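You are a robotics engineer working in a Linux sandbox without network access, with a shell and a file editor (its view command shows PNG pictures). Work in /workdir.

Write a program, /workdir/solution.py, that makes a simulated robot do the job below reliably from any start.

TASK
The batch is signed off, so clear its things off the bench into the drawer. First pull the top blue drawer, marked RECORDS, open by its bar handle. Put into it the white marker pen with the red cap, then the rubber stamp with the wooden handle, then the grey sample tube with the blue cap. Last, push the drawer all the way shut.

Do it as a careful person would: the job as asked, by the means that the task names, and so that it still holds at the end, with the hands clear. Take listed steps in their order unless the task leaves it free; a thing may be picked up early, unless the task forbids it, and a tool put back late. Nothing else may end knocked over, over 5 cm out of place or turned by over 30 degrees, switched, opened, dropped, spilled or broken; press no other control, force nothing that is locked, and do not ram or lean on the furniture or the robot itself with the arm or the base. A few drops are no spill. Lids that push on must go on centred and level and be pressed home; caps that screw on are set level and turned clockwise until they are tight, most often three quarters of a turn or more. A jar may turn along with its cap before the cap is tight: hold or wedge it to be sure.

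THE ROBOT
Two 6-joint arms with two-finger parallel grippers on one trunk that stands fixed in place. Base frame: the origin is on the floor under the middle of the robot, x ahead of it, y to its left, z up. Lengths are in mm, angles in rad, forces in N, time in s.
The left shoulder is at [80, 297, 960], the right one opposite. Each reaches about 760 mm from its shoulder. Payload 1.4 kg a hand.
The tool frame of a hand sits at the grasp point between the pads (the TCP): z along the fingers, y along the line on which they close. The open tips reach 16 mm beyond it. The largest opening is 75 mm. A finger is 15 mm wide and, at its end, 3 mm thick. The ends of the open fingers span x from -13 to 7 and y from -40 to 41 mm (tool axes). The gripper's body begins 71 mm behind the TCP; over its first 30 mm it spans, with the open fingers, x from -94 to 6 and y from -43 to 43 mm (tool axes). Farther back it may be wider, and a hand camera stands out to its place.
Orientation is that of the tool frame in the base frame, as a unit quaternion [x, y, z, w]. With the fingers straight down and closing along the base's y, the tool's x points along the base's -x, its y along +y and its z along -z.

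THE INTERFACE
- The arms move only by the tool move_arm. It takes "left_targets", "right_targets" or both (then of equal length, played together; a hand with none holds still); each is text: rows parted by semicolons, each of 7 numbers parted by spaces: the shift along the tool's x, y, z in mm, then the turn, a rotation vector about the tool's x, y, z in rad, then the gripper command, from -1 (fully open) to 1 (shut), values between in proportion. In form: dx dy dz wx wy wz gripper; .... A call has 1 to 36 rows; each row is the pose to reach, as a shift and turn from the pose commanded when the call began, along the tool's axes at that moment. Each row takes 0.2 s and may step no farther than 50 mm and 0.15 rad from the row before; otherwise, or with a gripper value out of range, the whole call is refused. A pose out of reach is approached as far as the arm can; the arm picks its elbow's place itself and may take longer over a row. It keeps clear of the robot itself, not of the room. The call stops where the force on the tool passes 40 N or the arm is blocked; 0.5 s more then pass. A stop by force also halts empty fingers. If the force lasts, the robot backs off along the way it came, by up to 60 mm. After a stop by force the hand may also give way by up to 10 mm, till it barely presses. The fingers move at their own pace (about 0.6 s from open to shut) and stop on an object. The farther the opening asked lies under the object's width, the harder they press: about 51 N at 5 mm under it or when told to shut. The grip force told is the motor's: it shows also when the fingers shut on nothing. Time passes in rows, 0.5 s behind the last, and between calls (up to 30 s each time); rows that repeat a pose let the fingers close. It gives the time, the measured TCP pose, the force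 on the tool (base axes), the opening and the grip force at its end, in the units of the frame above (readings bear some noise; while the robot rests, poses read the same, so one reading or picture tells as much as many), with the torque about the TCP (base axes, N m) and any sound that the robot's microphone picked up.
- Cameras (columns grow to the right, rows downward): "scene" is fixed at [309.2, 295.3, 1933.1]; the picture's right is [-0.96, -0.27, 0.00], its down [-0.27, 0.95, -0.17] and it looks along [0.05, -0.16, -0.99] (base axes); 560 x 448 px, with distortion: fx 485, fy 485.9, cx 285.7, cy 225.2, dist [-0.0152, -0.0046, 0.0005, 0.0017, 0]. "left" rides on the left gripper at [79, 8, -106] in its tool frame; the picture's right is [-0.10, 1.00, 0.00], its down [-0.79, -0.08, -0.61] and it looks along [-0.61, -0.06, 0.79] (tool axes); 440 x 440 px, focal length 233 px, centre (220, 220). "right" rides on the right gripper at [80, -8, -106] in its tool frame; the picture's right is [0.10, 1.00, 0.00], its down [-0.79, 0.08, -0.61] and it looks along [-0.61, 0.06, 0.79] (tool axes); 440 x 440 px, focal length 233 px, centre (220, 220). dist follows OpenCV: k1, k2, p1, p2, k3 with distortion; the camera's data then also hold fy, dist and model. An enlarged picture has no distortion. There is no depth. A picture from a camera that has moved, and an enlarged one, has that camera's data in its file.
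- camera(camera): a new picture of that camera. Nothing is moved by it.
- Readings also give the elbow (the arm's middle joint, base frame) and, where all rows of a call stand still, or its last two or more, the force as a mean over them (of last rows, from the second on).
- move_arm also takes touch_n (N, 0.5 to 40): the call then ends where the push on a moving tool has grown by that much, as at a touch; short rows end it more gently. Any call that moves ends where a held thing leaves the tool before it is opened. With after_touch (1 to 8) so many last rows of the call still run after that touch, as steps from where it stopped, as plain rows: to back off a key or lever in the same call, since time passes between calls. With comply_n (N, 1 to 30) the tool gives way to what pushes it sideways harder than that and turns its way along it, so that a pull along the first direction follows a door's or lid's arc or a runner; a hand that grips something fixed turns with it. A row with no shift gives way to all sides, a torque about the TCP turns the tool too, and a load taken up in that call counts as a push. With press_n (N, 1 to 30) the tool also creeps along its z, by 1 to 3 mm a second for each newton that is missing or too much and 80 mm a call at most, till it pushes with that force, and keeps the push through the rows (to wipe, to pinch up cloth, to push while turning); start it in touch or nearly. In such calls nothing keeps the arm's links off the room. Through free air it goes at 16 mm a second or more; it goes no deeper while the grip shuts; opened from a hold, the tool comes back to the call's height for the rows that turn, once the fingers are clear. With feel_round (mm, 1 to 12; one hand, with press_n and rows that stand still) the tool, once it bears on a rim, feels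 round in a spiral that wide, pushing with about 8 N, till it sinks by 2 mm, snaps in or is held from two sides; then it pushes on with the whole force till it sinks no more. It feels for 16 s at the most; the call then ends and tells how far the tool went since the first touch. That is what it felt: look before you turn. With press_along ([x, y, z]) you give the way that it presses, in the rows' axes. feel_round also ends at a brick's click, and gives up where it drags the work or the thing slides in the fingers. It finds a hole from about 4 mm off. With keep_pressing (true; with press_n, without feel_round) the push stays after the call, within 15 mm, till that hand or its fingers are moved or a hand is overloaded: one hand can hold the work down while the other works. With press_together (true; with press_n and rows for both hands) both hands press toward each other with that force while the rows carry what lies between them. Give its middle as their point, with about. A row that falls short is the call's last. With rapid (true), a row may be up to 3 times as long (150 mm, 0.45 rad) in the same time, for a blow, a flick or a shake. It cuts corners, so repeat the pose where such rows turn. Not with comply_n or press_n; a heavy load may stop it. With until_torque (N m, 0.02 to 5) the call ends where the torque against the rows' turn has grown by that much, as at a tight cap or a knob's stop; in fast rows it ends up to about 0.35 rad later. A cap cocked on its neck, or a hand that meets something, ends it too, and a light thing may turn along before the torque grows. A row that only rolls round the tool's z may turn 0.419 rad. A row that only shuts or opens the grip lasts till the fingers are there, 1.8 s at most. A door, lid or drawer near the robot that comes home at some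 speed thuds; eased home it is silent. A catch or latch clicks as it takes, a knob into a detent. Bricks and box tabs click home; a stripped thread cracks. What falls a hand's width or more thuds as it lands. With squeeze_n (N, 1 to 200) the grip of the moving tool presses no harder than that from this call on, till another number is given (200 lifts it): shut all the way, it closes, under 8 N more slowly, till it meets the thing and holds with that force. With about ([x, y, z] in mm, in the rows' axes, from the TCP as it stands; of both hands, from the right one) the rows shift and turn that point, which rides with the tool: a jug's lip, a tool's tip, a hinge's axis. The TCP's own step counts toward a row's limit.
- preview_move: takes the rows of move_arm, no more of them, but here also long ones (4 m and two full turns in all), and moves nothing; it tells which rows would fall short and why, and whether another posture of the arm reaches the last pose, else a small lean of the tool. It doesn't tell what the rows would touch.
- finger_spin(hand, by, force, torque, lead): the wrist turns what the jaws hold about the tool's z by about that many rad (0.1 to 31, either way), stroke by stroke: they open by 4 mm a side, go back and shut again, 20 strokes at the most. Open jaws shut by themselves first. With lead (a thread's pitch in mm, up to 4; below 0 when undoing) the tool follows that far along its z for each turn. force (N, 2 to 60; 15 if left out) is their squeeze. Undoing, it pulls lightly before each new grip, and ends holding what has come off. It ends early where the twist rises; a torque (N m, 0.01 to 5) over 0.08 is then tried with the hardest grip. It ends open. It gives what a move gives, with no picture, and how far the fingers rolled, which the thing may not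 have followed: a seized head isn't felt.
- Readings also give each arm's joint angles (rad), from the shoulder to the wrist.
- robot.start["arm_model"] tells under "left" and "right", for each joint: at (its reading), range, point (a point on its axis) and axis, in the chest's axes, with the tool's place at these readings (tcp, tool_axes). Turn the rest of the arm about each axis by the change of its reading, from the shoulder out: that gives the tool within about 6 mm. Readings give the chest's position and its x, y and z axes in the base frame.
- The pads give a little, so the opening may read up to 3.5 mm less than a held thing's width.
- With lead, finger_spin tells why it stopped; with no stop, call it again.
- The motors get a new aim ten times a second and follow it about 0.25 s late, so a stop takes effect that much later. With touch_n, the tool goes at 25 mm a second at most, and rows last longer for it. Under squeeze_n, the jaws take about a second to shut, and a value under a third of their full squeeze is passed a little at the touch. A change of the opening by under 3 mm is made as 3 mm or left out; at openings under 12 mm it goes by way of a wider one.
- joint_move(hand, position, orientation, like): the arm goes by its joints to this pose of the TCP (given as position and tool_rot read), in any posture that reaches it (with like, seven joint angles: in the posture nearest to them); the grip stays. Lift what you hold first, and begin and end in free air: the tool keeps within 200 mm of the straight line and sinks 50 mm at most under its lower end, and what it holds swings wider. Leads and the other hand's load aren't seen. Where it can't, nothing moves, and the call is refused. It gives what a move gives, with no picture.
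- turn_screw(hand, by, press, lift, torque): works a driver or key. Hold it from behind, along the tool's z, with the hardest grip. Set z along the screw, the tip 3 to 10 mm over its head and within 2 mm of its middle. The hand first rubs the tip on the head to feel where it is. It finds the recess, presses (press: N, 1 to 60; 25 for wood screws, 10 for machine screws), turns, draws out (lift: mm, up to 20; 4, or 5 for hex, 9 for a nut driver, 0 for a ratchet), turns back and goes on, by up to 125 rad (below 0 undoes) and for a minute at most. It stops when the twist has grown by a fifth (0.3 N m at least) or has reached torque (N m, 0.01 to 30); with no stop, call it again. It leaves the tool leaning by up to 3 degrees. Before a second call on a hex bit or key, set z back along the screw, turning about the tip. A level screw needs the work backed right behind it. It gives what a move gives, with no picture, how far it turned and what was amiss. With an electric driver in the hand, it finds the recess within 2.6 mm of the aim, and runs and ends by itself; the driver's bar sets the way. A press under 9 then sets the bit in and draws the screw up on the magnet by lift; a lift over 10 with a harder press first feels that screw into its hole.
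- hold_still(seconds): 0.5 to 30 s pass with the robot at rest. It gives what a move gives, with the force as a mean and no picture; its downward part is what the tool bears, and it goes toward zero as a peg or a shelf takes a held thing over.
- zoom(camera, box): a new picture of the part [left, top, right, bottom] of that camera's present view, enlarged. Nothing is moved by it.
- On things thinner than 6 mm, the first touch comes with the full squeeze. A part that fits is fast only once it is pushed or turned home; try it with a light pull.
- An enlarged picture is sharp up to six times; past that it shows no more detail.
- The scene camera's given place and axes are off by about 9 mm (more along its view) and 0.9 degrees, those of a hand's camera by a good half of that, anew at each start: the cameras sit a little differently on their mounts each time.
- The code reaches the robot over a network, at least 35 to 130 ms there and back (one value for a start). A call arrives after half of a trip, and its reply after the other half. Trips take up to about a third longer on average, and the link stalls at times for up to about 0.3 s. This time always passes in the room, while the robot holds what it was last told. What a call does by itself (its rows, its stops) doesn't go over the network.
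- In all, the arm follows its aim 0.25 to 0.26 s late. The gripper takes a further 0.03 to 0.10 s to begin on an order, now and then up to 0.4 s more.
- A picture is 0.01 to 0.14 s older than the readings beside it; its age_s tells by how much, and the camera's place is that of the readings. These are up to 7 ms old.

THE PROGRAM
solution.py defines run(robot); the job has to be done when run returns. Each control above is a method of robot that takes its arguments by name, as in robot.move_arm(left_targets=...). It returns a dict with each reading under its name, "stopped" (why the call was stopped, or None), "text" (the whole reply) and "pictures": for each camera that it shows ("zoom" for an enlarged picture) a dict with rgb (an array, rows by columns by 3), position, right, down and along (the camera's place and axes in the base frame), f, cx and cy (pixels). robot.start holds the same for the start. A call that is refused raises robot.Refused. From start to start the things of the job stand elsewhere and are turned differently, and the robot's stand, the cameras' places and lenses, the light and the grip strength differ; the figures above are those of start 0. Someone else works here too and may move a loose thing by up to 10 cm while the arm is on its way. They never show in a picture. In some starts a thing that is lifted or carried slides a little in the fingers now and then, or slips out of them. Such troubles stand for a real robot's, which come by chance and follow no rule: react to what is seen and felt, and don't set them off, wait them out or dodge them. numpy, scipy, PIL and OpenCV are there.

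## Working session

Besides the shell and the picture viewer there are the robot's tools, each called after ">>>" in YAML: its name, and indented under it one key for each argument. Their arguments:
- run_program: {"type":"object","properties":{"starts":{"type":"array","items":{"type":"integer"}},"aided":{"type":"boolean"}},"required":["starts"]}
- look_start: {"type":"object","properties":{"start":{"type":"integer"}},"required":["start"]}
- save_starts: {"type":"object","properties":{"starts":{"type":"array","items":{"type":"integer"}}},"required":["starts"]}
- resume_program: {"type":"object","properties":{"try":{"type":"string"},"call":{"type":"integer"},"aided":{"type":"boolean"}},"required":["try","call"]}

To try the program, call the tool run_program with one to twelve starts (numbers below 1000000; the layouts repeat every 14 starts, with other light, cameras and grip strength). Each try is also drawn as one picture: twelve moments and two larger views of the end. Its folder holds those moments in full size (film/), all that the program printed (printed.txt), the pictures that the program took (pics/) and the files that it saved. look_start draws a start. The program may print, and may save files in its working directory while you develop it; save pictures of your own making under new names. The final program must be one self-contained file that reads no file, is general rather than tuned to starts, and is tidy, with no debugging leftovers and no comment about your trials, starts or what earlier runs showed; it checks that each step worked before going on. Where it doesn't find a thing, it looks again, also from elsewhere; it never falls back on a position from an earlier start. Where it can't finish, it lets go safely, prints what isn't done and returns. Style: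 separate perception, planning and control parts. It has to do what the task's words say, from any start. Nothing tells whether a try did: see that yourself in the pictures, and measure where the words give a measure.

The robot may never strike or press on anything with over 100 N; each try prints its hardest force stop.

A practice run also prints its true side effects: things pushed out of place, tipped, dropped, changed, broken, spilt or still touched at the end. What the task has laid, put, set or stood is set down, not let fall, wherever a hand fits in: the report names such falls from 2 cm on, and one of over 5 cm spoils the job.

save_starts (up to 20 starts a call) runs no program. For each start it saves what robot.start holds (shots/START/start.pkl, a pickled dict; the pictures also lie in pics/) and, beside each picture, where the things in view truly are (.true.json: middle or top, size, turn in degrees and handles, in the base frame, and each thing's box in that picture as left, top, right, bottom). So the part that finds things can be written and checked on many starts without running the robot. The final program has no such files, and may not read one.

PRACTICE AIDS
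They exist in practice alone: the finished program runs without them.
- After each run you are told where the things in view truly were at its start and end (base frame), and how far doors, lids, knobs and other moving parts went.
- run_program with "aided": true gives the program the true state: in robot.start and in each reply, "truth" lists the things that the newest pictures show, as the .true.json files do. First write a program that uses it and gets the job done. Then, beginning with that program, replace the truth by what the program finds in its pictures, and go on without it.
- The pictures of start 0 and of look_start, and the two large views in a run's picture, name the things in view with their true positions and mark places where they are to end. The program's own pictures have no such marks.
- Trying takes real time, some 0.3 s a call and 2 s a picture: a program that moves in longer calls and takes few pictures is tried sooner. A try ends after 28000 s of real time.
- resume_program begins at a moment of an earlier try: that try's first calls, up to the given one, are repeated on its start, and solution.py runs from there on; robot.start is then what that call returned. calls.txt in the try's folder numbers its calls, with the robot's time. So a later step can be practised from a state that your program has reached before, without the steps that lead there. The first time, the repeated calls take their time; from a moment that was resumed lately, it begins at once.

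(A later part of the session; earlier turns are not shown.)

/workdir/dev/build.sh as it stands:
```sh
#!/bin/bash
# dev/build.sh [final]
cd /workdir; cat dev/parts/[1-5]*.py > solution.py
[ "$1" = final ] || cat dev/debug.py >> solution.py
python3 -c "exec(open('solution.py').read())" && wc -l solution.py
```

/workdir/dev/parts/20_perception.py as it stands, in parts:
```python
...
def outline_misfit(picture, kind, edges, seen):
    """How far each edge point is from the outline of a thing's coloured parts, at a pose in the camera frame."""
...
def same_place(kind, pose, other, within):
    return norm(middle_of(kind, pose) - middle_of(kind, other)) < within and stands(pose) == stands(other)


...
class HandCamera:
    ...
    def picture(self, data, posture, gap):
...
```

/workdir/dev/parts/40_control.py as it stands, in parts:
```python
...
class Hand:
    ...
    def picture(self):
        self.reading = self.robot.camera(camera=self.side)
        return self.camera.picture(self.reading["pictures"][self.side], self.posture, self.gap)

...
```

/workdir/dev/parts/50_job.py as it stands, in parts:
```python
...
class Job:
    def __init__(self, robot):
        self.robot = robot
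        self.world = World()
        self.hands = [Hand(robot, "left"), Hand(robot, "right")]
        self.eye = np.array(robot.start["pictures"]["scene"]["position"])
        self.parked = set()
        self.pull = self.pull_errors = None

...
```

```bash
cd /workdir && cat dev/parts/20_perception.py
```

```text
# ======================================================================================
# Perception: the bench edge, the drawer's bars, the things and the hand's own fingertips
# ======================================================================================

# The outline of an open finger as the hand camera sees it, in the tool frame.
FINGER_OUTLINE = np.array([(-33, 38.4, -17), (-22, 38.4, 0), (-9.5, 38.4, 16), (5, 38.4, 16), (5, 40, 16),
                           (5, 43, 0), (5, 45.5, -12), (5, 50.5, -24)])


@dataclass(frozen=True, eq=False)
class Picture:
    """A picture without distortion. `camera` gives its pose for a vector of `doubts` unit-sized errors."""
    rgb: np.ndarray
    focal: np.ndarray
    centre: np.ndarray
    camera: Callable
    doubts: int = 0
    covered: np.ndarray = False  # where the hand hides the room

    @classmethod
    def from_reply(cls, data):
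        focal, centre = np.array([data["f"], data.get("fy", data["f"])]), np.array([data["cx"], data["cy"]]) - 0.5
        rgb = np.ascontiguousarray(data["rgb"])
        if data.get("dist") is not None:
            matrix = np.array([[focal[0], 0, centre[0]], [0, focal[1], centre[1]], [0, 0, 1]])
            rgb = cv2.undistort(rgb, matrix, np.array(data["dist"], float))
        pose = shift(*data["position"])
        pose[:3, :3] = Rotation.from_matrix(np.c_[data["right"], data["down"], data["along"]]).as_matrix()
        return cls(rgb, focal, centre, lambda errors: pose)

    @property
    def pose(self):
        return self.camera(np.zeros(self.doubts))

    def pixels(self, seen):
        """Where points given in the camera frame show."""
        return seen[..., :2] / np.maximum(seen[..., 2:], 5) * self.focal + self.centre

    def project(self, points):
        return self.pixels(apply(inv(self.pose), points))

    def rays(self, pixels):
        return np.c_[(pixels - self.centre) / self.focal, np.ones(len(pixels))]

    def on_level(self, pixel, height):
        ray = self.pose[:3, :3] @ self.rays(np.array([pixel]))[0]
        return place(self.pose) + ray * (height - self.pose[2, 3]) / min(ray[2], -0.01)

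    def sample(self, image, points, outside=0.0):
        where = self.project(points).astype(np.float32)
        return cv2.remap(image.astype(np.float32), where[..., 0], where[..., 1], cv2.INTER_LINEAR, borderValue=outside)

    def fill(self, pixel_sets):
        mask = np.zeros(self.rgb.shape[:2], np.uint8)
        for pixels in pixel_sets:
            hull = cv2.convexHull(np.clip(pixels, -2000, 2000).astype(np.float32))
            cv2.fillConvexPoly(mask, np.round(hull * 16).astype(np.int32), 1, shift=4)
        return mask > 0

    @cached_property
    def free(self):
        free = np.zeros(self.rgb.shape[:2], bool)
        free[3:-3, 3:-3] = True
        return free & ~np.asarray(self.covered)

    @cached_property
    def log_rgb(self):
        return np.log(cv2.GaussianBlur(self.rgb.astype(np.float32), (0, 0), 0.8) + 6)

    @cached_property
    def colours(self):
        """Masks by colour, from the ratios of red and blue to green, with the room's grey as the zero."""
        green = self.log_rgb[..., 1]
        a, b = self.log_rgb[..., 0] - green, self.log_rgb[..., 2] - green
        grey = (abs(a) < 0.2) & (abs(b + 0.07) < 0.22) & (b - a < 0.17) & (green > np.percentile(green, 40))
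        if grey.any():
            a, b = a - np.median(a[grey]), b - np.median(b[grey])
        return {"red": (a > 0.36) & (b > -0.45 * a),
                "wood": (a - b > 0.33) & (a > 0.1) & (-b > 0.55 * a) & (-b < 2.4 * a),
                "blue": (b - a > 0.42) & (b > 0.25),
                "cabinet": b - a > 0.21}


def grown(mask, by):
    return cv2.dilate(mask.astype(np.uint8), cv2.getStructuringElement(cv2.MORPH_ELLIPSE, (2 * by + 1,) * 2)) > 0


def edge_points(mask, free):
    """The points between pixels where a mask ends."""
    y1, x1 = np.nonzero((mask[:, 1:] != mask[:, :-1]) & free[:, 1:] & free[:, :-1])
    y2, x2 = np.nonzero((mask[1:] != mask[:-1]) & free[1:] & free[:-1])
    return np.r_[np.c_[x1 + 0.5, y1], np.c_[x2, y2 + 0.5]]


def softened(misfit, scale=1.0):
    """Residuals that grow only with the root of a large misfit."""
    return misfit / (1 + (misfit / scale) ** 2) ** 0.25


def edge_residuals(misfit):
    """Residuals for an outline's misfits in pixels. A long outline counts as 30 points, and it may lie a
    little inside or outside all round, as blur and threshold have it."""
    all_round = np.clip(misfit, -2, 2).mean()
    return np.r_[softened(misfit - all_round) * np.sqrt(30 / max(len(misfit), 30)), all_round / 0.5]


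@dataclass(frozen=True)
class Fit:
    pose: np.ndarray
    errors: np.ndarray      # of the camera, in units of its doubts
    covariance: np.ndarray  # of these errors
    cost: float
    anchored: bool = False  # the thing is where it was first seen


def fit_level_pose(picture, residuals, guess, leash, errors=0.0, anchor=None):
    """Slides and turns a pose on its level, and corrects the camera, till the residuals (a function of the
    pose in the camera frame) are least. `leash` tells how sure x, y and heading are, round the anchor."""
    n = picture.doubts
    frame = shift(*place(guess)) @ turn(Z, heading_of(guess))
    in_frame = inv(frame) @ guess
    start, expected = np.zeros(n + 3), np.zeros(n + 3)
    start[:n] = errors
    if anchor is not None:
        expected[n:n + 2] = place(inv(frame) @ anchor)[:2] / leash[:2]

    def pose_for(x):
        dx, dy, angle = x[n:] * leash
        return frame @ shift(dx, dy) @ turn(Z, angle) @ in_frame

    def all_residuals(x):
        return np.r_[x - expected, residuals(inv(picture.camera(x[:n])) @ pose_for(x))]

    found = least_squares(all_residuals, start, lambda x: approx_fprime(x, all_residuals, 1e-3), ftol=1e-3, max_nfev=30)
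    return Fit(pose_for(found.x), found.x[:n], inv(found.jac.T @ found.jac)[:n, :n], found.cost)


def find_bench(picture):
    """The bench frame, up to a shift along the edge, from the longest step from dark floor to bright top."""
    along, out = np.arange(-900, 900, 6.0), np.arange(280, 900, 3.0)
    grid = np.stack(np.broadcast_arrays(out[:, None], along, BENCH_TOP), -1)
    brightness = np.where(picture.free & picture.rgb.any(-1), picture.log_rgb[..., 1], np.nan)

    def best_line(heading):
        image = picture.sample(brightness, apply(turn(Z, heading), grid), np.nan)
        step = np.nan_to_num(np.clip(image[4:] - image[:-4], -0.3, 0.3)).sum(1)
        row = np.argmax(step)
        near = np.arange(max(row - 3, 0), min(row + 4, len(step)))
        return step[row], heading, np.average(out[near + 2], weights=np.maximum(step[near], 1e-6) ** 3)

    coarse = max(map(best_line, np.arange(-150, 150, 1.0) * DEG))[1]
    strength, heading, distance = max(map(best_line, coarse + np.arange(-1, 1, 0.1) * DEG))
    return turn(Z, heading) @ shift(distance) if strength > 10 else None


def outline_distance(pixels, points):
    """Signed distance of points from the convex outline round some pixels."""
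    hull = pixels[cv2.convexHull(pixels.astype(np.float32), returnPoints=False)[:, 0]]
    side = np.roll(hull, -1, 0) - hull
    normal = side[:, ::-1] * (1, -1) / (norm(side, axis=1, keepdims=True) + 1e-9)
    return (points @ normal.T - np.sum(hull * normal, 1)).max(1)


def outline_misfit(picture, kind, edges, seen):
    """How far each edge point is from the outline of a thing's coloured parts, at a pose in the camera frame."""
    misfit = np.min([outline_distance(picture.pixels(apply(seen, part)), edges) for part in kind.parts], 0)
    for rim in kind.rims:
        to_rim = outline_distance(picture.pixels(apply(seen, rim)), edges)
        misfit = np.where(abs(to_rim) < abs(misfit), to_rim, misfit)
    return misfit


def same_place(kind, pose, other, within):
    return norm(middle_of(kind, pose) - middle_of(kind, other)) < within and stands(pose) == stands(other)


class ThingFinder:
    """Finds one thing in one picture, by fitting its outline to the patches of its colour."""

    def __init__(self, picture, world, kind):
        self.picture, self.world, self.kind = picture, world, kind
        self.known = world.things.get(kind)
        mask = (picture.colours[kind.colour] & picture.free).astype(np.uint8)
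        mask = cv2.morphologyEx(mask, cv2.MORPH_CLOSE, np.ones((3, 3), np.uint8))
        outlines = sorted(cv2.findContours(mask, cv2.RETR_EXTERNAL, cv2.CHAIN_APPROX_NONE)[0], key=cv2.contourArea)
        patches = [cv2.drawContours(np.zeros_like(mask), [outline], 0, 1, -1) > 0 for outline in outlines[:-25:-1]]
        self.patches = [(patch, np.argwhere(patch).mean(0)[::-1]) for patch in patches if patch.sum() >= 5]
        behind_others = np.zeros_like(mask)
        for *centre, radius in moved_balls(inv(picture.pose), world.thing_balls(set(world.things) - {kind})):
            if centre[2] > 40:
                pixel = picture.pixels(np.array(centre)).astype(int).tolist()
                cv2.circle(behind_others, pixel, int((radius + 4) * picture.focal[0] / centre[2]), 1, -1)
        self.free = picture.free & ((mask > 0) | (behind_others == 0))

    def find(self):
        """The Fit, or None. The place where the thing was last is tried first."""
        if self.known is not None:
            fit, quality = self.try_known_place()
            if quality > 0.78:
                return fit
        results = [self.refine(*trial) for patch in self.patches[:5] for trial in self.trials(*patch)]
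        fit, quality = max(results, key=lambda result: result[1], default=(None, 0))
        return fit if quality > 0.72 else None

    def outlines(self, seen):
        return [self.picture.pixels(apply(seen, part)) for part in self.kind.parts]

    def misfit(self, edges, seen):
        """How far each edge point is from the outline, with the thing at a pose in the camera frame."""
        misfit = np.min([outline_distance(pixels, edges) for pixels in self.outlines(seen)], 0)
        for rim in self.kind.rims:
            to_rim = outline_distance(self.picture.pixels(apply(seen, rim)), edges)
            misfit = np.where(abs(to_rim) < abs(misfit), to_rim, misfit)
        return misfit

    def edges(self, mask):
        edges = edge_points(mask, self.free)
        return edges[::len(edges) // 200 + 1]

    def try_known_place(self):
        model = self.picture.fill(self.outlines(inv(self.picture.pose) @ self.known)) & self.picture.free
        near = grown(model, 22)
        mask = np.any([np.zeros_like(near)] + [patch for patch, _ in self.patches if (patch & near).any()], 0)
        if not mask.any():
            return None, 0.0
        height = apply(self.known, np.concatenate(self.kind.parts))[:, 2].mean()
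        expected, found = (self.picture.on_level(np.argwhere(m).mean(0)[::-1], height) for m in (model, mask))
        fit, quality = self.refine(shift(*found - expected) @ self.known, mask)
        return fit, quality if fit and same_place(self.kind, fit.pose, self.known, 70) else 0.0

    def rest_poses(self, patch, pixel):
        """For each way to rest, on the bench or in the drawer, that might give this patch: poses all round."""
        picture, world = self.picture, self.world
        coloured = np.concatenate(self.kind.parts[:1] if self.kind is MARKER else self.kind.parts)
        rests = self.kind.rests if self.kind in world.handled else self.kind.rests[:1]
        for level, inset in ((BENCH_TOP, world.bench_inset), (DRAWER_FLOOR, world.drawer_inset)):
            for rest in rests if level == BENCH_TOP or world.opening else ():
                middle = apply(rest, coloured).mean(0)
                spot = picture.on_level(pixel, level + middle[2])
                poses = shift(*spot[:2], level) @ turn(Z, np.arange(24) * 15 * DEG) @ shift(*-middle[:2]) @ rest
                area = picture.fill(self.outlines(inv(picture.pose) @ poses[0])).sum()
                if inset(spot) > (-70 if picture.doubts else -25) and 0.3 < patch.sum() / max(area, 1) < 2.2:
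                    yield poses

    def likely_pixels(self):
        """The middles of the patches that might be the thing, the nearest to where it was first."""
        pixels = [pixel for patch, pixel in self.patches if any(True for _ in self.rest_poses(patch, pixel))]
        if self.known is None:
            return pixels
        return sorted(pixels, key=lambda pixel: norm(pixel - self.picture.project(place(self.known)[None])[0]))

    def trials(self, patch, pixel):
        """The likeliest first guesses for a patch, each with the mask that it should explain."""
        trials = []
        for poses in self.rest_poses(patch, pixel):
            reach = 0.6 * np.ptp(self.picture.project(apply(poses, self.kind.balls[:, :3])), axis=(0, 1)).max()
            mask = np.any([patch] + [other for other, there in self.patches if len(self.kind.parts) > 1
                                     and other.sum() < patch.sum() and norm(there - pixel) < reach], 0)
            edges = self.edges(mask)
            if len(edges):
                costs = [np.mean(abs(self.misfit(edges, seen))) for seen in inv(self.picture.pose) @ poses]
                trials.append((min(costs), poses[np.argmin(costs)], mask))
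        return [trial[1:] for trial in sorted(trials, key=lambda trial: trial[0])[:3]]

    def refine(self, guess, mask):
        """The Fit from a first guess, and its quality (1 at best)."""
        picture, edges = self.picture, self.edges(mask)
        if len(edges) < 25:
            return None, 0.0

        def residuals(seen):
            return edge_residuals(self.misfit(edges, seen))

        fit = fit_level_pose(picture, residuals, guess, (60, 60, 1))
        fitting = abs(self.misfit(edges, inv(picture.camera(fit.errors)) @ fit.pose)) < 4
        if fitting.mean() < 0.6:
            return None, 0.0
        edges = edges[fitting]
        fit = fit_level_pose(picture, residuals, fit.pose, (60, 60, 1), fit.errors)
        anchor = self.world.anchors.get(self.kind)
        if picture.doubts and anchor is not None and same_place(self.kind, fit.pose, anchor, 70):
            unmoved = fit_level_pose(picture, residuals, fit.pose, (4, 4, 1), fit.errors, anchor)
            fit = replace(unmoved, anchored=True) if unmoved.cost < fit.cost + 7 else fit
        if self.world.inset(middle_of(self.kind, fit.pose)) < -20:
            return None, 0.0
        fallen = self.kind.standing_grip and not stands(fit.pose)
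        return fit, self.overlap(mask, inv(picture.camera(fit.errors)) @ fit.pose) - fit.cost / 250 - 0.05 * bool(fallen)

    def overlap(self, mask, seen):
        """How well the mask and the thing's coloured parts cover each other, where the picture shows them."""
        outlines = self.outlines(seen)
        parts = [self.picture.fill([pixels]) & self.free for pixels in outlines]
        whole = sum(cv2.contourArea(cv2.convexHull(pixels.astype(np.float32))) for pixels in outlines)
        missing = any(part.sum() > 12 and (part & grown(mask, 1)).sum() < 0.25 * part.sum() for part in parts)
        if missing or sum(part.sum() for part in parts) < 0.45 * whole:
            return 0.0
        model = np.any(parts, 0)
        core = ~grown(~model, 1)
        return 1 - ((core & ~mask).sum() + (mask & ~grown(model, 1)).sum()) / max(core.sum(), 1)


class FingertipFinder:
    """Finds how far the hand camera sits from its given place, by the outline of the open fingers."""

    def __init__(self, mount):
        self.given = mount
        self.shifts = np.array(combinations(*[np.arange(-15, 15.1, 1.2)] * 3)).T
        self.evidence = np.zeros(len(self.shifts))
        corners = np.array([FINGER_OUTLINE * (1, side, 1) for side in (-1, 1)])
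        self.points = np.linspace(corners[:, :-1], corners[:, 1:], 9)[1::2].reshape(-1, 3)
        self.tangents = np.tile(np.diff(corners, axis=1).reshape(-1, 3), (4, 1))

    def add(self, picture):
        """Takes in one more picture and gives the camera's mount."""
        to_camera = inv(self.given)
        tangent = unit(picture.pixels(apply(to_camera, self.points + 0.01 * self.tangents))
                       - picture.pixels(apply(to_camera, self.points)))
        where = picture.pixels(apply(to_camera, self.points - self.shifts[:, None])).astype(np.float32)
        by_x, by_y = (cv2.remap(slope, where[..., 0], where[..., 1], cv2.INTER_LINEAR)
                      for slope in np.gradient(picture.log_rgb, axis=(1, 0)))
        self.evidence += np.sqrt(norm(by_x * tangent[:, 1:] - by_y * tangent[:, :1], axis=-1)).mean(1)
        weights = np.maximum(self.evidence / self.evidence.max() - 0.97, 0)
        weights[norm(self.shifts - self.shifts[np.argmax(self.evidence)], axis=1) > 4] = 0
        return shift(*np.average(self.shifts, 0, weights)) @ self.given


def hidden_by_hand(picture, mount, gap):
    outline = FINGER_OUTLINE + (0, (gap - WIDEST_GAP) / 2, 0)
    tip, root = outline[:7], np.r_[outline[[0, 6, 7]], finger_corners(gap, 1)[-4:]]
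    body = np.array(combinations((-94, 8), (-52, 52), (-60, -95))).T
    parts = [part * (1, side, 1) for part in (tip, root) for side in (-1, 1)] + [body]
    covered = grown(picture.fill(picture.pixels(apply(inv(mount), part)) for part in parts), 5)
    covered[int(0.7 * len(covered)):] = True
    return covered


class HandCamera:
    """Prepares an arm's pictures and keeps the arm's model true to them, as a Kalman filter does."""

    FIRST_DOUBT = np.r_[np.array([2.0, 2.5, 3.0, 4.0, 2.5, 2.5]) * DEG, 12, 12, 5]

    def __init__(self, arm):
        self.arm = arm
        self.fingertips = FingertipFinder(arm.mount)
        self.root = np.diag(self.FIRST_DOUBT)
        self.posture = None

    def picture(self, data, posture, gap):
        picture = Picture.from_reply(data)
        if gap > WIDEST_GAP - 2:
            self.arm.mount = self.fingertips.add(picture)
        moved = 0.0 if self.posture is None else min(norm(posture - self.posture), 2.0)
        drift = self.FIRST_DOUBT * (0.07 + 0.25 * moved)
        self.root = np.linalg.cholesky(self.root @ self.root.T + np.diag(drift ** 2))
        self.posture = posture
        return replace(picture, camera=self.pose, doubts=9, covered=hidden_by_hand(picture, self.arm.mount, gap))

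    def pose(self, errors):
        return self.arm.tool(self.posture, self.arm.errors + self.root @ errors) @ self.arm.mount

    def learn(self, fit):
        self.arm.errors = self.arm.errors + self.root @ fit.errors
        self.root = self.root @ np.linalg.cholesky(fit.covariance)


def find_bars(picture, bench, span):
    """Fits the bench frame to the drawers' bars: long grey ridges on blue, with no blue over the top one.
    The search covers `span` to either side of the frame's origin. Gives a Fit or None."""
    y, z = np.arange(-span - 200, span + 200, 3.0), np.arange(380, 990, 2.5)
    slopes = np.arange(-0.21, 0.22, 0.015)
    pivot = np.clip(apply(inv(bench), place(picture.pose)[None])[0, 1], -span, span)
    blue_mask = np.where(picture.free, picture.colours["cabinet"], np.nan)

    def plane(slope):
        return apply(bench, np.stack(np.broadcast_arrays(0, y, z[:, None] + slope * (y - pivot)), -1))

    blue = np.array([picture.sample(blue_mask, plane(slope), np.nan) for slope in slopes])
    ridge = np.nan_to_num(np.minimum(np.roll(blue, 6, 1), np.roll(blue, -6, 1)) - blue).clip(0)
    length = uniform_filter1d(ridge, 64, axis=2, mode="constant")
    over = uniform_filter1d(uniform_filter1d(np.nan_to_num(blue), 64, axis=2), 16, axis=1)
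    merit = length - 2 * np.roll(over, -48, 1) - abs(z - BAR_HEIGHTS[0])[:, None] / 600
    merit[:, abs(z - BAR_HEIGHTS[0]) > 95] = -1
    merit[:, :, abs(y) > span + 60] = -1
    tilt, row, column = np.unravel_index(np.argmax(merit), merit.shape)
    if merit[tilt, row, column] < 0.22:
        return None

    edges = edge_points(picture.colours["cabinet"], picture.free)
    rays = picture.rays(edges)
    to_bench = inv(bench) @ picture.pose
    hits = plane_hits(to_bench, rays)
    sides, ends = [], []
    for height in BAR_HEIGHTS:
        rows = np.flatnonzero(abs(z - z[row] - height + BAR_HEIGHTS[0]) < (1 if height == BAR_HEIGHTS[0] else 35))
        t, r = np.unravel_index(np.argmax(length[:, rows, column]), (len(slopes), len(rows)))
        if length[t, rows[r], column] < 0.22:
            continue
        line = np.nan_to_num(blue[t, rows[r]], nan=-1)
        first, last = longest_run(uniform_filter1d(ridge[t, rows[r]], 9) > 0.3, line)
        above = hits[:, 2] - z[rows[r]] - slopes[t] * (hits[:, 1] - pivot)
        own = np.flatnonzero((abs(above) < 15) & (hits[:, 1] > y[first] + 15) & (hits[:, 1] < y[last] - 15))
        own = own[::len(own) // 100 + 1]
        sides.append(np.c_[rays[own], np.full(len(own), height), np.sign(above[own])])
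        for end, way in ((first, -1), (last, 1)):
            beyond = line[np.clip(end + way * np.arange(2, 9), 0, len(y) - 1)]
            if beyond.min() >= 0 and beyond.mean() > 0.7:
                ends.append((*picture.rays(picture.project(plane(slopes[t])[None, rows[r], end]))[0], way))
    return fit_bars(picture, bench, np.concatenate(sides), np.reshape(ends, (-1, 4)), span)


def plane_hits(camera, rays):
    """Where rays of a camera, posed in the bench frame, meet the plane of the bars."""
    ways = rays @ camera[:3, :3].T
    return place(camera) - ways * camera[0, 3] / np.maximum(ways[:, :1], 1e-3)


def longest_run(ridge, blue):
    """The first and last index of the longest stretch of ridge, carried on for as long as it is not blue."""
    bounds = np.flatnonzero(np.diff(np.r_[0, ridge, 0])).reshape(-1, 2)
    middle = int(bounds[np.argmax(np.diff(bounds))].mean()) if len(bounds) else 0
    stops = np.flatnonzero((uniform_filter1d(blue.clip(0), 3) > 0.6) | (blue < 0))
    return stops[stops < middle].max(initial=-1) + 1, stops[stops > middle].min(initial=len(blue)) - 1


def fit_bars(picture, bench, sides, ends, span):
    """`sides` holds rays that graze a bar, with its height and the side; `ends` rays to a bar's end, with the way."""
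    def side_misfit(seen):
        camera = inv(seen)
        ways = sides[:, :3] @ camera[:3, :3].T
        to_bar = np.c_[np.full(len(sides), -camera[0, 3]), sides[:, 3] - camera[2, 3]]
        passing = (to_bar[:, 0] * ways[:, 2] - to_bar[:, 1] * ways[:, 0]) / norm(ways[:, ::2], axis=1)
        return (passing - sides[:, 4] * BAR_THICKNESS / 2) / norm(to_bar, axis=1) * picture.focal[0]

    def residuals(seen):
        end_misfit = plane_hits(inv(seen), ends[:, :3])[:, 1] - ends[:, 3] * BAR_HALF_LENGTH
        return np.r_[edge_residuals(side_misfit(seen)), softened(end_misfit / 5)]

    searching = span > 100
    if len(sides) < 30 or (searching and len(set(ends[:, 3])) < 2):
        return None
    fit = fit_level_pose(picture, residuals, bench, (4, span, 0.012) if searching else (1, 6, 0.004))
    misfit = side_misfit(inv(picture.camera(fit.errors)) @ fit.pose)
    return fit if np.median(abs(misfit)) < 1.0 and fit.errors @ fit.errors < 40 else None
```

```bash
cd /workdir && cat dev/parts/30_planning.py
```

```text
# ======================================================================================
# Planning: clearance, routes, viewpoints, the pull on the drawer, grasps and landings
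# ======================================================================================

LEVERS = np.array([450, 450, 350, 220, 170, 150.0])  # mm that the hand moves per rad of each joint
JOINT_MARGIN = 0.05
TRAVEL_MARGIN, CLOSE_MARGIN, DRAWER_MARGIN = 32.0, 9.0, 22.0
BACK_OFF, BAR_BACK_OFF, LIFT = 45.0, 55.0, 35.0
LEAST_OPENING, AMPLE_OPENING, BAR_GAP = 200.0, 340.0, 46.0
BAR_IN_HAND = shift(5, 0, 1)  # the tool, seen from the middle of its grip on the bar
RANDOM = np.random.default_rng(0)


def box_distance(points, boxes):
    nearest = np.full(points.shape[:-1], 1e4, np.float32)
    axes = np.moveaxis(points, -1, 0).astype(np.float32, order="C")
    for box in np.asarray(boxes, np.float32):
        x, y, z = (np.maximum(box[2 * i] - axes[i], axes[i] - box[2 * i + 1]) for i in range(3))
        outside = np.sqrt(np.maximum(x, 0) ** 2 + np.maximum(y, 0) ** 2 + np.maximum(z, 0) ** 2)
        nearest = np.minimum(nearest, outside + np.minimum(np.maximum(np.maximum(x, y), z), 0))
    return nearest


def ball_distance(points, balls):
    if not len(balls):
        return np.full(points.shape[:-1], 1e4)
    return (cdist(points.reshape(-1, 3), balls[:, :3]) - balls[:, 3]).min(1).reshape(points.shape[:-1])


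def travel(postures, others):
    return norm((postures - others) * LEVERS, axis=-1)


@dataclass(frozen=True)
class Space:
    """What one arm has to keep clear of. Only the fingers and their load may meet the touchable items."""
    arm: ArmModel
    bench: np.ndarray
    boxes: tuple
    balls: np.ndarray
    touchable_boxes: tuple = ()
    touchable_balls: np.ndarray = field(default_factory=lambda: np.zeros((0, 4)))
    gap: float = WIDEST_GAP
    load: np.ndarray = field(default_factory=lambda: np.zeros((0, 4)))  # in the tool frame

    def touching(self, *boxes):
        return replace(self, boxes=tuple(box for box in self.boxes if box not in boxes),
                       touchable_boxes=self.touchable_boxes + boxes)

    def holding(self, kind, held):
        return replace(self, load=moved_balls(held, kind.balls))

    def distance(self, points):
        return np.minimum.reduce([box_distance(apply(inv(self.bench), points), self.boxes),
                                  box_distance(points, ROBOT_BOXES), ball_distance(points, self.balls)])

    def clearance(self, postures):
        """The least distance to an obstacle for each posture; far below zero if it cannot be taken."""
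        flat = postures.reshape(-1, 6)
        result = np.full(len(flat), -1e3)
        usable = np.flatnonzero(joint_room(flat) > 0)
        for i in range(0, len(usable), 200):
            result[usable[i:i + 200]] = self._clearance(flat[usable[i:i + 200]])
        return result.reshape(postures.shape[:-1])

    def _clearance(self, postures):
        upper, fore, hand, tool = self.arm.body_balls(postures)
        tips = moved_balls(tool, np.r_[finger_balls(self.gap), self.load])
        body = np.concatenate([fore, hand], 1)
        every = np.concatenate([upper, body, tips], 1)
        touchable = np.minimum(box_distance(apply(inv(self.bench), body[..., :3]), self.touchable_boxes),
                               ball_distance(body[..., :3], self.touchable_balls))
        shoulder = np.broadcast_to(np.r_[self.arm.foot - (0, 0, 15), 55], (len(postures), 1, 4))
        own, end = np.concatenate([upper, shoulder], 1)[:, None], np.concatenate([hand, tips], 1)[:, :, None]
        to_itself = norm(end[..., :3] - own[..., :3], axis=-1) - end[..., 3] - own[..., 3]
        return np.minimum.reduce([(self.distance(every[..., :3]) - every[..., 3]).min(1),
                                  (touchable - body[..., 3]).min(1), to_itself.min((1, 2))])

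    def rate(self, tools):
        """For rows of tool poses to be taken in turn: their postures, joint room and clearance."""
        postures = self.arm.solve(tools)
        room = joint_room(postures).min(-1)
        clear = np.full(len(postures), -1e3)
        clear[room > JOINT_MARGIN] = self.clearance(postures[room > JOINT_MARGIN]).min(-1)
        return postures, room, clear


def free_space(world, arm, idle_balls, target=None):
    """The obstacles for an arm; the thing of the kind `target` counts as touchable."""
    balls = np.r_[world.thing_balls(k for k in world.things if k is not target), idle_balls]
    return Space(arm, world.bench, world.furniture(), balls,
                 touchable_balls=world.thing_balls(k for k in world.things if k is target))


def plan_route(space, start, goal, leeway=None, margins=(TRAVEL_MARGIN, 20.0, CLOSE_MARGIN)):
    """Postures that lead to the goal, or None. `leeway` is a further clearance, reckoned from tool poses."""
    ends = np.clip([start, goal], JOINT_LOW + 0.01, JOINT_HIGH - 0.01)
    measures = [space.clearance] + ([lambda postures: leeway(space.arm.tool(postures))] if leeway else [])
    at_ends = [measure(ends) for measure in measures]
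    for margin in margins:
        def passable(postures):
            relief = 0.2 * travel(postures[:, None], ends) - 4
            return np.all([measure(postures) >= np.minimum((there + relief).min(1), margin)
                           for measure, there in zip(measures, at_ends)], 0)

        route = search_roadmap(ends, passable, space.arm)
        if route is not None:
            return route
    return None


def roadmap_postures(ends, arm, count):
    along = ends[0] + RANDOM.uniform(0, 1, (count, 1)) * (ends[1] - ends[0])
    along[::3] = ends[RANDOM.integers(2, size=len(along[::3]))]
    size = RANDOM.uniform(0.15, 1, (count, 1))
    tools = arm.tool(along)
    moved = turn(Z, RANDOM.normal(0, 0.4, count) * size[:, 0]) @ tools
    moved[:, :3, 3] = place(tools) + size * RANDOM.normal((0, 0, 50), (110, 110, 80), (count, 3))
    return np.r_[arm.solve(moved), along + size * RANDOM.normal(0, 0.45, (count, 6))]


def search_roadmap(ends, passable, arm):
    """A roadmap search that checks only the legs of the routes that it considers."""
    def leg_is_free(a, b):
        return passable(np.linspace(a, b, int(travel(a, b) / 14) + 2)).all()

    if leg_is_free(*ends):
        return ends[1:]
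    nodes = roadmap_postures(ends, arm, 400)
    nodes = np.r_[ends, nodes[passable(nodes)][:350]]
    cost = cdist(nodes * LEVERS, nodes * LEVERS) ** 1.7
    checked = set()
    for _ in range(80):
        before = dijkstra(cost, indices=1, return_predecessors=True)[1]
        if before[0] < 0:
            return None
        path = [0]
        while path[-1] != 1:
            path.append(before[path[-1]])
        legs = set(zip(path, path[1:]))
        blocked = [(a, b) for a, b in legs - checked if not leg_is_free(nodes[a], nodes[b])]
        checked |= legs
        for a, b in blocked:
            cost[a, b] = cost[b, a] = 0
        if not blocked:
            route = [0]
            while route[-1] != 1:
                ahead = path[path.index(route[-1]) + 1:]
                route.append(next((n for n in ahead[:0:-1] if leg_is_free(nodes[route[-1]], nodes[n])), ahead[0]))
            return nodes[route[1:]]
    return None


def carrying_leeway(world, kind, held, upright):
    """Keeps a load over the bench or the drawer, where it can be picked up again, and about level."""
    def leeway(tools):
        things = tools @ held
        lean = np.arccos(np.clip(things[:, 2, :3] @ upright[2, :3], -1, 1))
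        return np.minimum(world.inset(middle_of(kind, things)), TRAVEL_MARGIN + 60 * (0.5 - lean))
    return leeway


def plan_views(space, targets, ranges, elevations, near, acceptable=None):
    """Postures from which the hand camera has all targets in the part of its picture that the fingers
    leave free, the best first."""
    count, middle, arm = 6000, targets.mean(0), space.arm
    outward = np.arctan2(*(middle - arm.foot)[1::-1])
    tools = (turn(Z, outward + RANDOM.uniform(-1.2, 1.2, count))
             @ turn(Y, np.pi / 2 + RANDOM.uniform(*elevations, count)) @ turn(Z, RANDOM.uniform(-1.7, 1.7, count)))
    sight = unit(RANDOM.uniform((-0.35, -0.6, 1), (0.35, -0.35, 1), (count, 3)))
    sight *= RANDOM.uniform(*ranges, (count, 1))
    tools[:, :3, 3] = middle - apply(tools @ arm.mount, sight[:, None])[:, 0]
    cameras = tools @ arm.mount
    seen = apply(inv(cameras), targets)
    across, down = seen[..., 0] / abs(seen[..., 2]), seen[..., 1] / abs(seen[..., 2])
    framing = np.minimum.reduce([0.9 - abs(across), down + 0.92, -0.13 - down]).min(1)
    postures = arm.solve(tools)
    keep = (framing > 0) & (joint_room(postures) > 2 * JOINT_MARGIN)
    if acceptable:
        keep &= acceptable(place(cameras))
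    score = 6 * np.minimum(framing, 0.2) - travel(postures, near) / 400
    best = np.flatnonzero(keep)[np.argsort(-score[keep])][:500]
    eyes = place(cameras[best])
    sight_lines = np.linspace(eyes, middle + 50 * unit(eyes - middle), 10)
    hidden = space.touching(OVER_THE_THINGS).distance(sight_lines).min(0) < 0
    clear = space.clearance(postures[best])
    score = np.where(hidden | (clear < 20), -np.inf, score[best] + np.minimum(clear, 45) / 20)
    return postures[best[np.argsort(-score)[:min(3, np.isfinite(score).sum())]]]


def plan_parking(space, eye, targets, near):
    """A folded posture that leaves the targets in the sight of a camera at `eye`."""
    heading, out, height, pitch = combinations(np.arange(-80, 81, 10) * DEG, (190, 230, 270), (1000, 1050, 1100),
                                               np.array([55, 70, 85]) * DEG)
    tools = shift(*space.arm.foot[:2]) @ turn(Z, heading) @ shift(out, 0, height) @ turn(Y, np.pi / 2 + pitch)
    postures, room, clear = space.rate(tools[:, None])
    postures, clear = postures[clear > 0, 0], clear[clear > 0]
    sight_lines = np.linspace(targets, eye, 16).reshape(-1, 3)
    body = np.concatenate(space.arm.body_balls(postures)[:3], 1)
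    aside = (ball_distance(body[..., :3], np.c_[sight_lines, np.zeros(len(sight_lines))]) - body[..., 3]).min(1)
    return postures[np.argmax(3 * np.minimum(clear, 50) + np.minimum(aside, 130) - travel(postures, near) / 30)]


@dataclass(frozen=True)
class Pull:
    arm: ArmModel
    openings: np.ndarray
    tools: np.ndarray  # the tool on the bar at each of the openings, in the bench frame
    score: float

    def tool_at(self, opening):
        step = int(np.clip(np.searchsorted(self.openings, opening), 1, len(self.openings) - 1))
        before, after = shift(self.openings[step - 1:step + 1]) @ self.tools[step - 1:step + 1]
        part = np.clip((opening - self.openings[step - 1]) / (self.openings[step] - self.openings[step - 1]), 0, 1)
        offset = part * (place(after) - place(before)) - (opening, 0, 0)
        return nudged(before, offset, part * rotation_vector(after @ inv(before)))


def rate_bar_grips(space, grips, opening):
    """The merit of each grip on the bar at an opening, and whether the hand can come and go there."""
    floor, bar, front, *sides = drawer_boxes(opening)
    space = replace(space, gap=BAR_GAP, boxes=(*FURNITURE, floor, *sides)).touching(CABINETS, bar, front)
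    tools = space.bench @ shift(-opening) @ grips
    _, room, clear = space.rate(tools[:, None])
    usable = (room > 1.6 * JOINT_MARGIN) & (clear > CLOSE_MARGIN)
    free = usable.copy()
    free[usable] = space.rate(tools[usable, None] @ shift(z=-BAR_BACK_OFF))[2] > CLOSE_MARGIN
    return np.where(usable, 12 * np.minimum(room, 0.3) + np.minimum(clear, 30) / 6, -np.inf), free


def plan_pull(space):
    """How an arm draws the drawer out far and with room to spare, turning little on the bar; or None."""
    pitch, yaw, roll, along = combinations(np.arange(12, 69, 7) * DEG, np.arange(-48, 49, 8) * DEG,
                                           (-np.pi / 2, np.pi / 2), (-50, 0, 50))
    grips = (shift(0, along, BAR_HEIGHTS[0]) @ turn(Y, pitch) @ turn(Z, yaw) @ turn(Y, np.pi / 2)
             @ turn(Z, roll) @ BAR_IN_HAND)
    states = np.c_[pitch, yaw, roll, along]
    change = cdist(states, states)
    change = np.where(change < 12 * DEG, 4 * change, np.inf)
    openings = np.arange(0, AMPLE_OPENING + 1, 20)
    front = apply(space.bench @ shift(-openings), np.linspace((0, -290, 780), (0, 290, 780), 30))
    openings = openings[np.minimum.accumulate(box_distance(front, ROBOT_BOXES).min(1)) > 25]
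    merit, free = rate_bar_grips(space, grips, 0)
    total = np.where(free, merit / 2 - 3 * abs(yaw) - 4 * abs(pitch - 20 * DEG) - abs(along) / 70, -np.inf)
    history, best = [], None
    for opening in openings[1:]:
        merit, free = rate_bar_grips(space, grips, opening)
        history.append(np.argmax(total - change, 1))
        total = np.max(total - change, 1) + (merit - 8) / 12
        final = np.where(free, total + merit / 2 + opening / 20, -np.inf)
        if opening >= LEAST_OPENING and final.max() > (best.score if best else -np.inf):
            path = [np.argmax(final)]
            for before in history[::-1]:
                path.insert(0, before[path[0]])
            best = Pull(space.arm, openings[:len(path)], shift(-openings[:len(path)]) @ grips[path], final.max())
    return best


@dataclass(frozen=True)
class Grasp:
    arm: ArmModel
    kind: Kind
    hold: np.ndarray  # the tool in the frame of the thing as it rests
    held: np.ndarray  # the thing in the tool frame, once the fingers have shut
    gap: float
    width: float
    score: float


def grasp_candidates(kind, pose):
    """Tool poses, the thing's pose in each after closing, how awkward each is, and the width to be gripped."""
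    if stands(pose):
        height, width = kind.standing_grip
        rolls = (-30, -15, 0, 15, 30) if kind is STAMP else (0,)  # the stamp's knob is a ball
        heading, lean, roll = combinations(np.arange(0, 360, 7.5) * DEG, np.arange(-14, 78, 7) * DEG, np.array(rolls) * DEG)
        tools = (shift(*apply(pose, np.array([[0, 0, height]]))[0]) @ turn(Z, heading) @ turn(Y, -lean)
                 @ POINTING_DOWN @ turn(Z, roll) @ shift(x=4))
        return tools, inv(tools) @ pose, ((lean - 10 * DEG) / (35 * DEG)) ** 2 + abs(roll) / (15 * DEG), width
    middle, half_length, width = kind.lying_grip
    along, flip, skew, lean, roll = combinations(
        np.unique(middle + half_length * np.array([-1, -0.5, 0, 0.5, 1])), (0, np.pi),
        np.arange(-44, 45, 11) * DEG, np.array([-20, -10, 0, 10, 20, 28, 35, 42]) * DEG,
        np.array([-14, -7, 0, 7, 14]) * DEG)
    centre = shift(*apply(pose, np.c_[0 * along, 0 * along, along]).T) @ turn(Z, heading_of(pose) + flip)
    attitude = turn(X, roll) @ turn(Y, -lean) @ POINTING_DOWN
    tips = apply(attitude, np.r_[finger_corners(width + 10, 1)[:4], finger_corners(width + 10, -1)[:4]])
    level = pose[2, 3] - rest_of(kind, pose)[2, 3]
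    lowest = np.maximum(level - place(centre)[:, 2], -11)
    aligned = shift(-tips[..., 0].mean(1), -tips[..., 1].mean(1), lowest - tips[..., 2].min(1)) @ attitude
    awkward = (skew / (20 * DEG)) ** 2 + (roll / (11 * DEG)) ** 2 + (lean / (30 * DEG)) ** 2 + ((along - middle) / 40) ** 2
    return centre @ turn(Z, skew) @ aligned, inv(centre @ aligned) @ pose, awkward, width


def lifted(tools):
    """Raised, and drawn back a little if the fingers lean."""
    back = -0.4 * LIFT * tools[..., :3, Z]
    return shift(back[..., 0], back[..., 1], LIFT) @ tools


def taking_poses(tools):
    return np.stack([tools @ shift(z=-BACK_OFF), tools @ shift(z=-BACK_OFF / 2), tools, lifted(tools)], -3)


def plan_grasps(space, world, kind):
    """The grasps that the arm can make on a thing, the best first."""
    pose = world.things[kind]
    tools, held, awkward, width = grasp_candidates(kind, pose)
    poses = taking_poses(tools)
    room = joint_room(space.arm.solve(poses)).min(1)
    score = 10 * np.minimum(room, 0.3) - awkward
    order = np.argsort(-np.where(room > JOINT_MARGIN, score, -np.inf))[:min(400, np.sum(room > JOINT_MARGIN))]
    space, grasps = space.touching(*world.supports(pose)), []
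    for gap, penalty in ((WIDEST_GAP, 0), (width + 26, 1)):
        clear = replace(space, gap=gap).rate(poses[order])[2]
        grasps += [Grasp(space.arm, kind, inv(pose) @ tools[i], held[i], gap, width,
                         score[i] + min(c, 28) / 5 - penalty) for i, c in zip(order, clear) if c > CLOSE_MARGIN]
    return sorted(grasps, key=lambda grasp: -grasp.score)


def leaving_poses(tools):
    return np.stack([shift(z=LIFT + 10) @ tools, tools, tools @ shift(z=-BACK_OFF)], -3)


def rate_landings(space, world, grasp, level, spots):
    """Poses of the held thing on spots (x, y in the bench frame) of a level, with joint room and clearance."""
    index, heading = combinations(np.arange(len(spots)), np.arange(0, 360, 15) * DEG)
    rest = rest_of(grasp.kind, world.things[grasp.kind])
    centred = shift(*-middle_of(grasp.kind, rest)[:2]) @ rest
    poses = world.bench @ shift(*spots[index].T, level) @ turn(Z, heading) @ centred
    space = replace(space, gap=grasp.gap, touchable_balls=np.zeros((0, 4))).holding(grasp.kind, grasp.held)
    postures, room, clear = space.touching(*world.supports(poses[0])).rate(leaving_poses(poses @ inv(grasp.held)))
    reach = travel(postures[:, 1], space.arm.solve(world.things[grasp.kind] @ grasp.hold))
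    return poses, room, clear, np.nan_to_num(reach)


def plan_landing_in_drawer(space, world, grasp):
    """Where to set the held thing down in the drawer, and a score; or None."""
    spots = np.array(combinations(np.arange(FRONT_BACK - world.opening + 45, -39, 25), np.arange(-200, 201, 33))).T
    poses, room, clear, reach = rate_landings(space, world, grasp, DRAWER_FLOOR, spots)
    score = np.minimum(clear, 48) / 6 + 8 * np.minimum(room, 0.25) - reach / 400
    best = np.argmax(np.where(clear > DRAWER_MARGIN, score, -np.inf))
    return (poses[best], score[best]) if clear[best] > DRAWER_MARGIN else None


def plan_landing_on_bench(space, world, grasp):
    """A free spot on the bench, as handy for the arm as may be, and a score; or None."""
    spots = np.array(combinations(np.arange(55, 220, 40), np.arange(0, 801, 50))).T
    poses, room, clear, reach = rate_landings(space, world, grasp, BENCH_TOP, spots)
    middles = middle_of(grasp.kind, poses)
    apart = ball_distance(middles, world.thing_balls(k for k in world.things if k is not grasp.kind))
    handy = -abs(norm((middles - space.arm.foot)[:, :2], axis=1) - 380) / 30
    if not stands(poses[0]):
        handy += 4 * abs(np.sum(poses[:, :2, Z] * unit((middles - space.arm.foot)[:, :2]), 1))
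    score = np.minimum(clear, 28) / 6 + 8 * np.minimum(room, 0.25) + np.minimum(apart, 200) / 25 + handy - reach / 800
    best = np.argmax(np.where(clear > CLOSE_MARGIN + 3, score, -np.inf))
    return (poses[best], score[best]) if clear[best] > CLOSE_MARGIN + 3 else None


def distinct(grasps, count):
    """The best grasps that differ in how the hand leans on the thing."""
    chosen = []
    for grasp in grasps:
        up = (grasp.hold[2, :3] if grasp.kind.standing_grip else grasp.held[:3, :3].ravel())
        if all(norm(up - other) > 0.15 for _, other in chosen):
            chosen.append((grasp, up))
    return [grasp for grasp, _ in chosen[:count]]


def plan_transfer(space, world, kind, plan_landing):
    """The best grasp that also has a landing, or None."""
    best, best_score = None, -np.inf
    for grasp in distinct(plan_grasps(space, world, kind), 6):
        if grasp.score + 9 < best_score:
            break
        landing = plan_landing(space, world, grasp)
        if landing and grasp.score + landing[1] > best_score:
            best, best_score = grasp, grasp.score + landing[1]
    return best
```

```bash
cd /workdir && python3 - <<'E'
import re
p='dev/parts/40_control.py'; s=open(p).read()
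s=s.replace('''        self.reading = self.robot.camera(camera=self.side)
        return self.camera.picture(self.reading["pictures"][self.side], self.posture, self.gap)''','''        return self.camera.picture(self.robot.camera(camera=self.side)["pictures"][self.side], self.posture, self.gap)''')
open(p,'w').write(s)
p='dev/parts/20_perception.py'; s=open(p).read()
i=s.index('def outline_misfit('); j=s.index('def same_place(')
s=s[:i]+s[j:]
open(p,'w').write(s)
p='dev/parts/50_job.py'; s=open(p).read()
s=s.replace("self.pull = self.pull_errors = None","self.pull = self.pull_errors = self.shut_reading = None")
open(p,'w').write(s)
E
dev/build.sh; ls runs; ls runs/011_start0; cat runs/011_start0/log.txt | head -30
```

```text
1756 solution.py
002_start1
003_start0
004_start0
005_start9
006_start0
007_start0
007_start2
007_start4
009_start2
010_start1
011_start0
calls.txt
film
film.png
log.txt
pics
printed.txt
solution.py
views0.png
survey()->None  [1.4s]
 look_from_above((marker pen,rubber stamp,sample tube))->None  [0.4s]
  #1 marker pen [396. 492. 859.] h169 c12 e0.0
  #2 rubber stamp [514. 262. 875.] h112 c6 e0.0
  #3 sample tube [584. 439. 898.] h-1 c2 e0.0
find_drawer()->EXC  [0.1s]
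 go(left,arr)->True [ 381.   30. 1002.] lag[-2.   0.5 -6.4] gap75.1 t6 [0.0s]
Traceback (most recent call last):
  File "solution.py", line 1758, in run
    try: _run(robot)
         ~~~~^^^^^^^
  File "solution.py", line 1677, in run
    step()
    ~~~~^^
  File "solution.py", line 1672, in <lambda>
    steps = [("find the drawer", lambda: (job.survey(), job.find_drawer())), ("open the drawer", job.open_drawer)]
                                                        ~~~~~~~~~~~~~~~^^
  File "solution.py", line 1707, in g
    r = f(self, *a, **k); return r
  File "solution.py", line 1416, in find_drawer
    fit = find_bars(hand.picture(), frame, 300)
                    ~~~~~~~~~~~~^^
  File "solution.py", line 1198, in picture
    return self.camera.picture(self.reading["pictures"][self.side], self.posture, self.gap)
                                                                    ^^^^^^^^^^^^
  File "solution.py", line 1182, in posture
    return np.array(self.reading[self.side + "_joint angles"])[[0, 1, 3, 4, 5, 6]]
                    ~~~~~~~~~~~~^^^^^^^^^^^^^^^^^^^^^^^^^^^^^
KeyError: 'left_joint angles'
```

>>> run_program:
  starts: [0]

```text
start 0: the program ran to its end; ended at 239 s after 143 calls; force stops 1, the hardest at 40 N; side effects: none; picture: runs/012_start0/film.png
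truly, at the start (base frame, mm): top right drawer middle [761.0, 188.0, 702.0], slid to 0.0 (shut 0.0, open 400.0); marker pen middle [375.0, 483.0, 859.0], turned 170.0 degrees; rubber stamp middle [497.0, 252.0, 889.0], turned -69.0 degrees; short tool tube middle [564.0, 431.0, 897.0], turned -168.0 degrees; tube cap middle [564.0, 431.0, 940.0], turned -168.0 degrees; pulse key middle [616.0, 510.0, 909.0], slid to -0.0 (shut 0.0, open 4.0)
truly, at the end (base frame, mm): top right drawer middle [761.0, 188.0, 702.0], slid to 0.2 (shut 0.0, open 400.0); marker pen middle [674.0, 291.0, 686.0], turned 116.0 degrees; rubber stamp middle [769.0, 151.0, 716.0], turned -32.0 degrees; short tool tube middle [667.0, 229.0, 724.0], turned 46.0 degrees
truly, parts that move: top right drawer slides from 0 (shut) to 400 (open) mm: 0 at the start, 0 to 334.3 on the way, 0.2 at the end; pulse key slides from 0 (shut) to 4 (open) mm: -0 at the start, -0 to -0 on the way, -0 at the end; start key slides from 0 (shut) to 4 (open) mm: -0 at the start, -0 to -0 on the way, -0 at the end; main switch turns from 0 (shut) to 90 (open) degrees: 90 at the start, 90 to 90 on the way, 90 at the end; time dial turns from 0 (shut) to 120 (open) degrees: 0 at the start, 0 to 0 on the way, 0 at the end; second right drawer slides from 0 (shut) to 400 (open) mm: 0 at the start, 0 to 0 on the way, 0 at the end; stop key slides from 0 (shut) to 4 (open) mm: -0 at the start, -0 to -0 on the way, -0 at the end; clamp switch turns from 0 (shut) to 60 (open) degrees: 0 at the start, 0 to 0 on the way, 0 at the end
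The marker pen, the rubber stamp and the sample tube are in the drawer, and it is shut.
```

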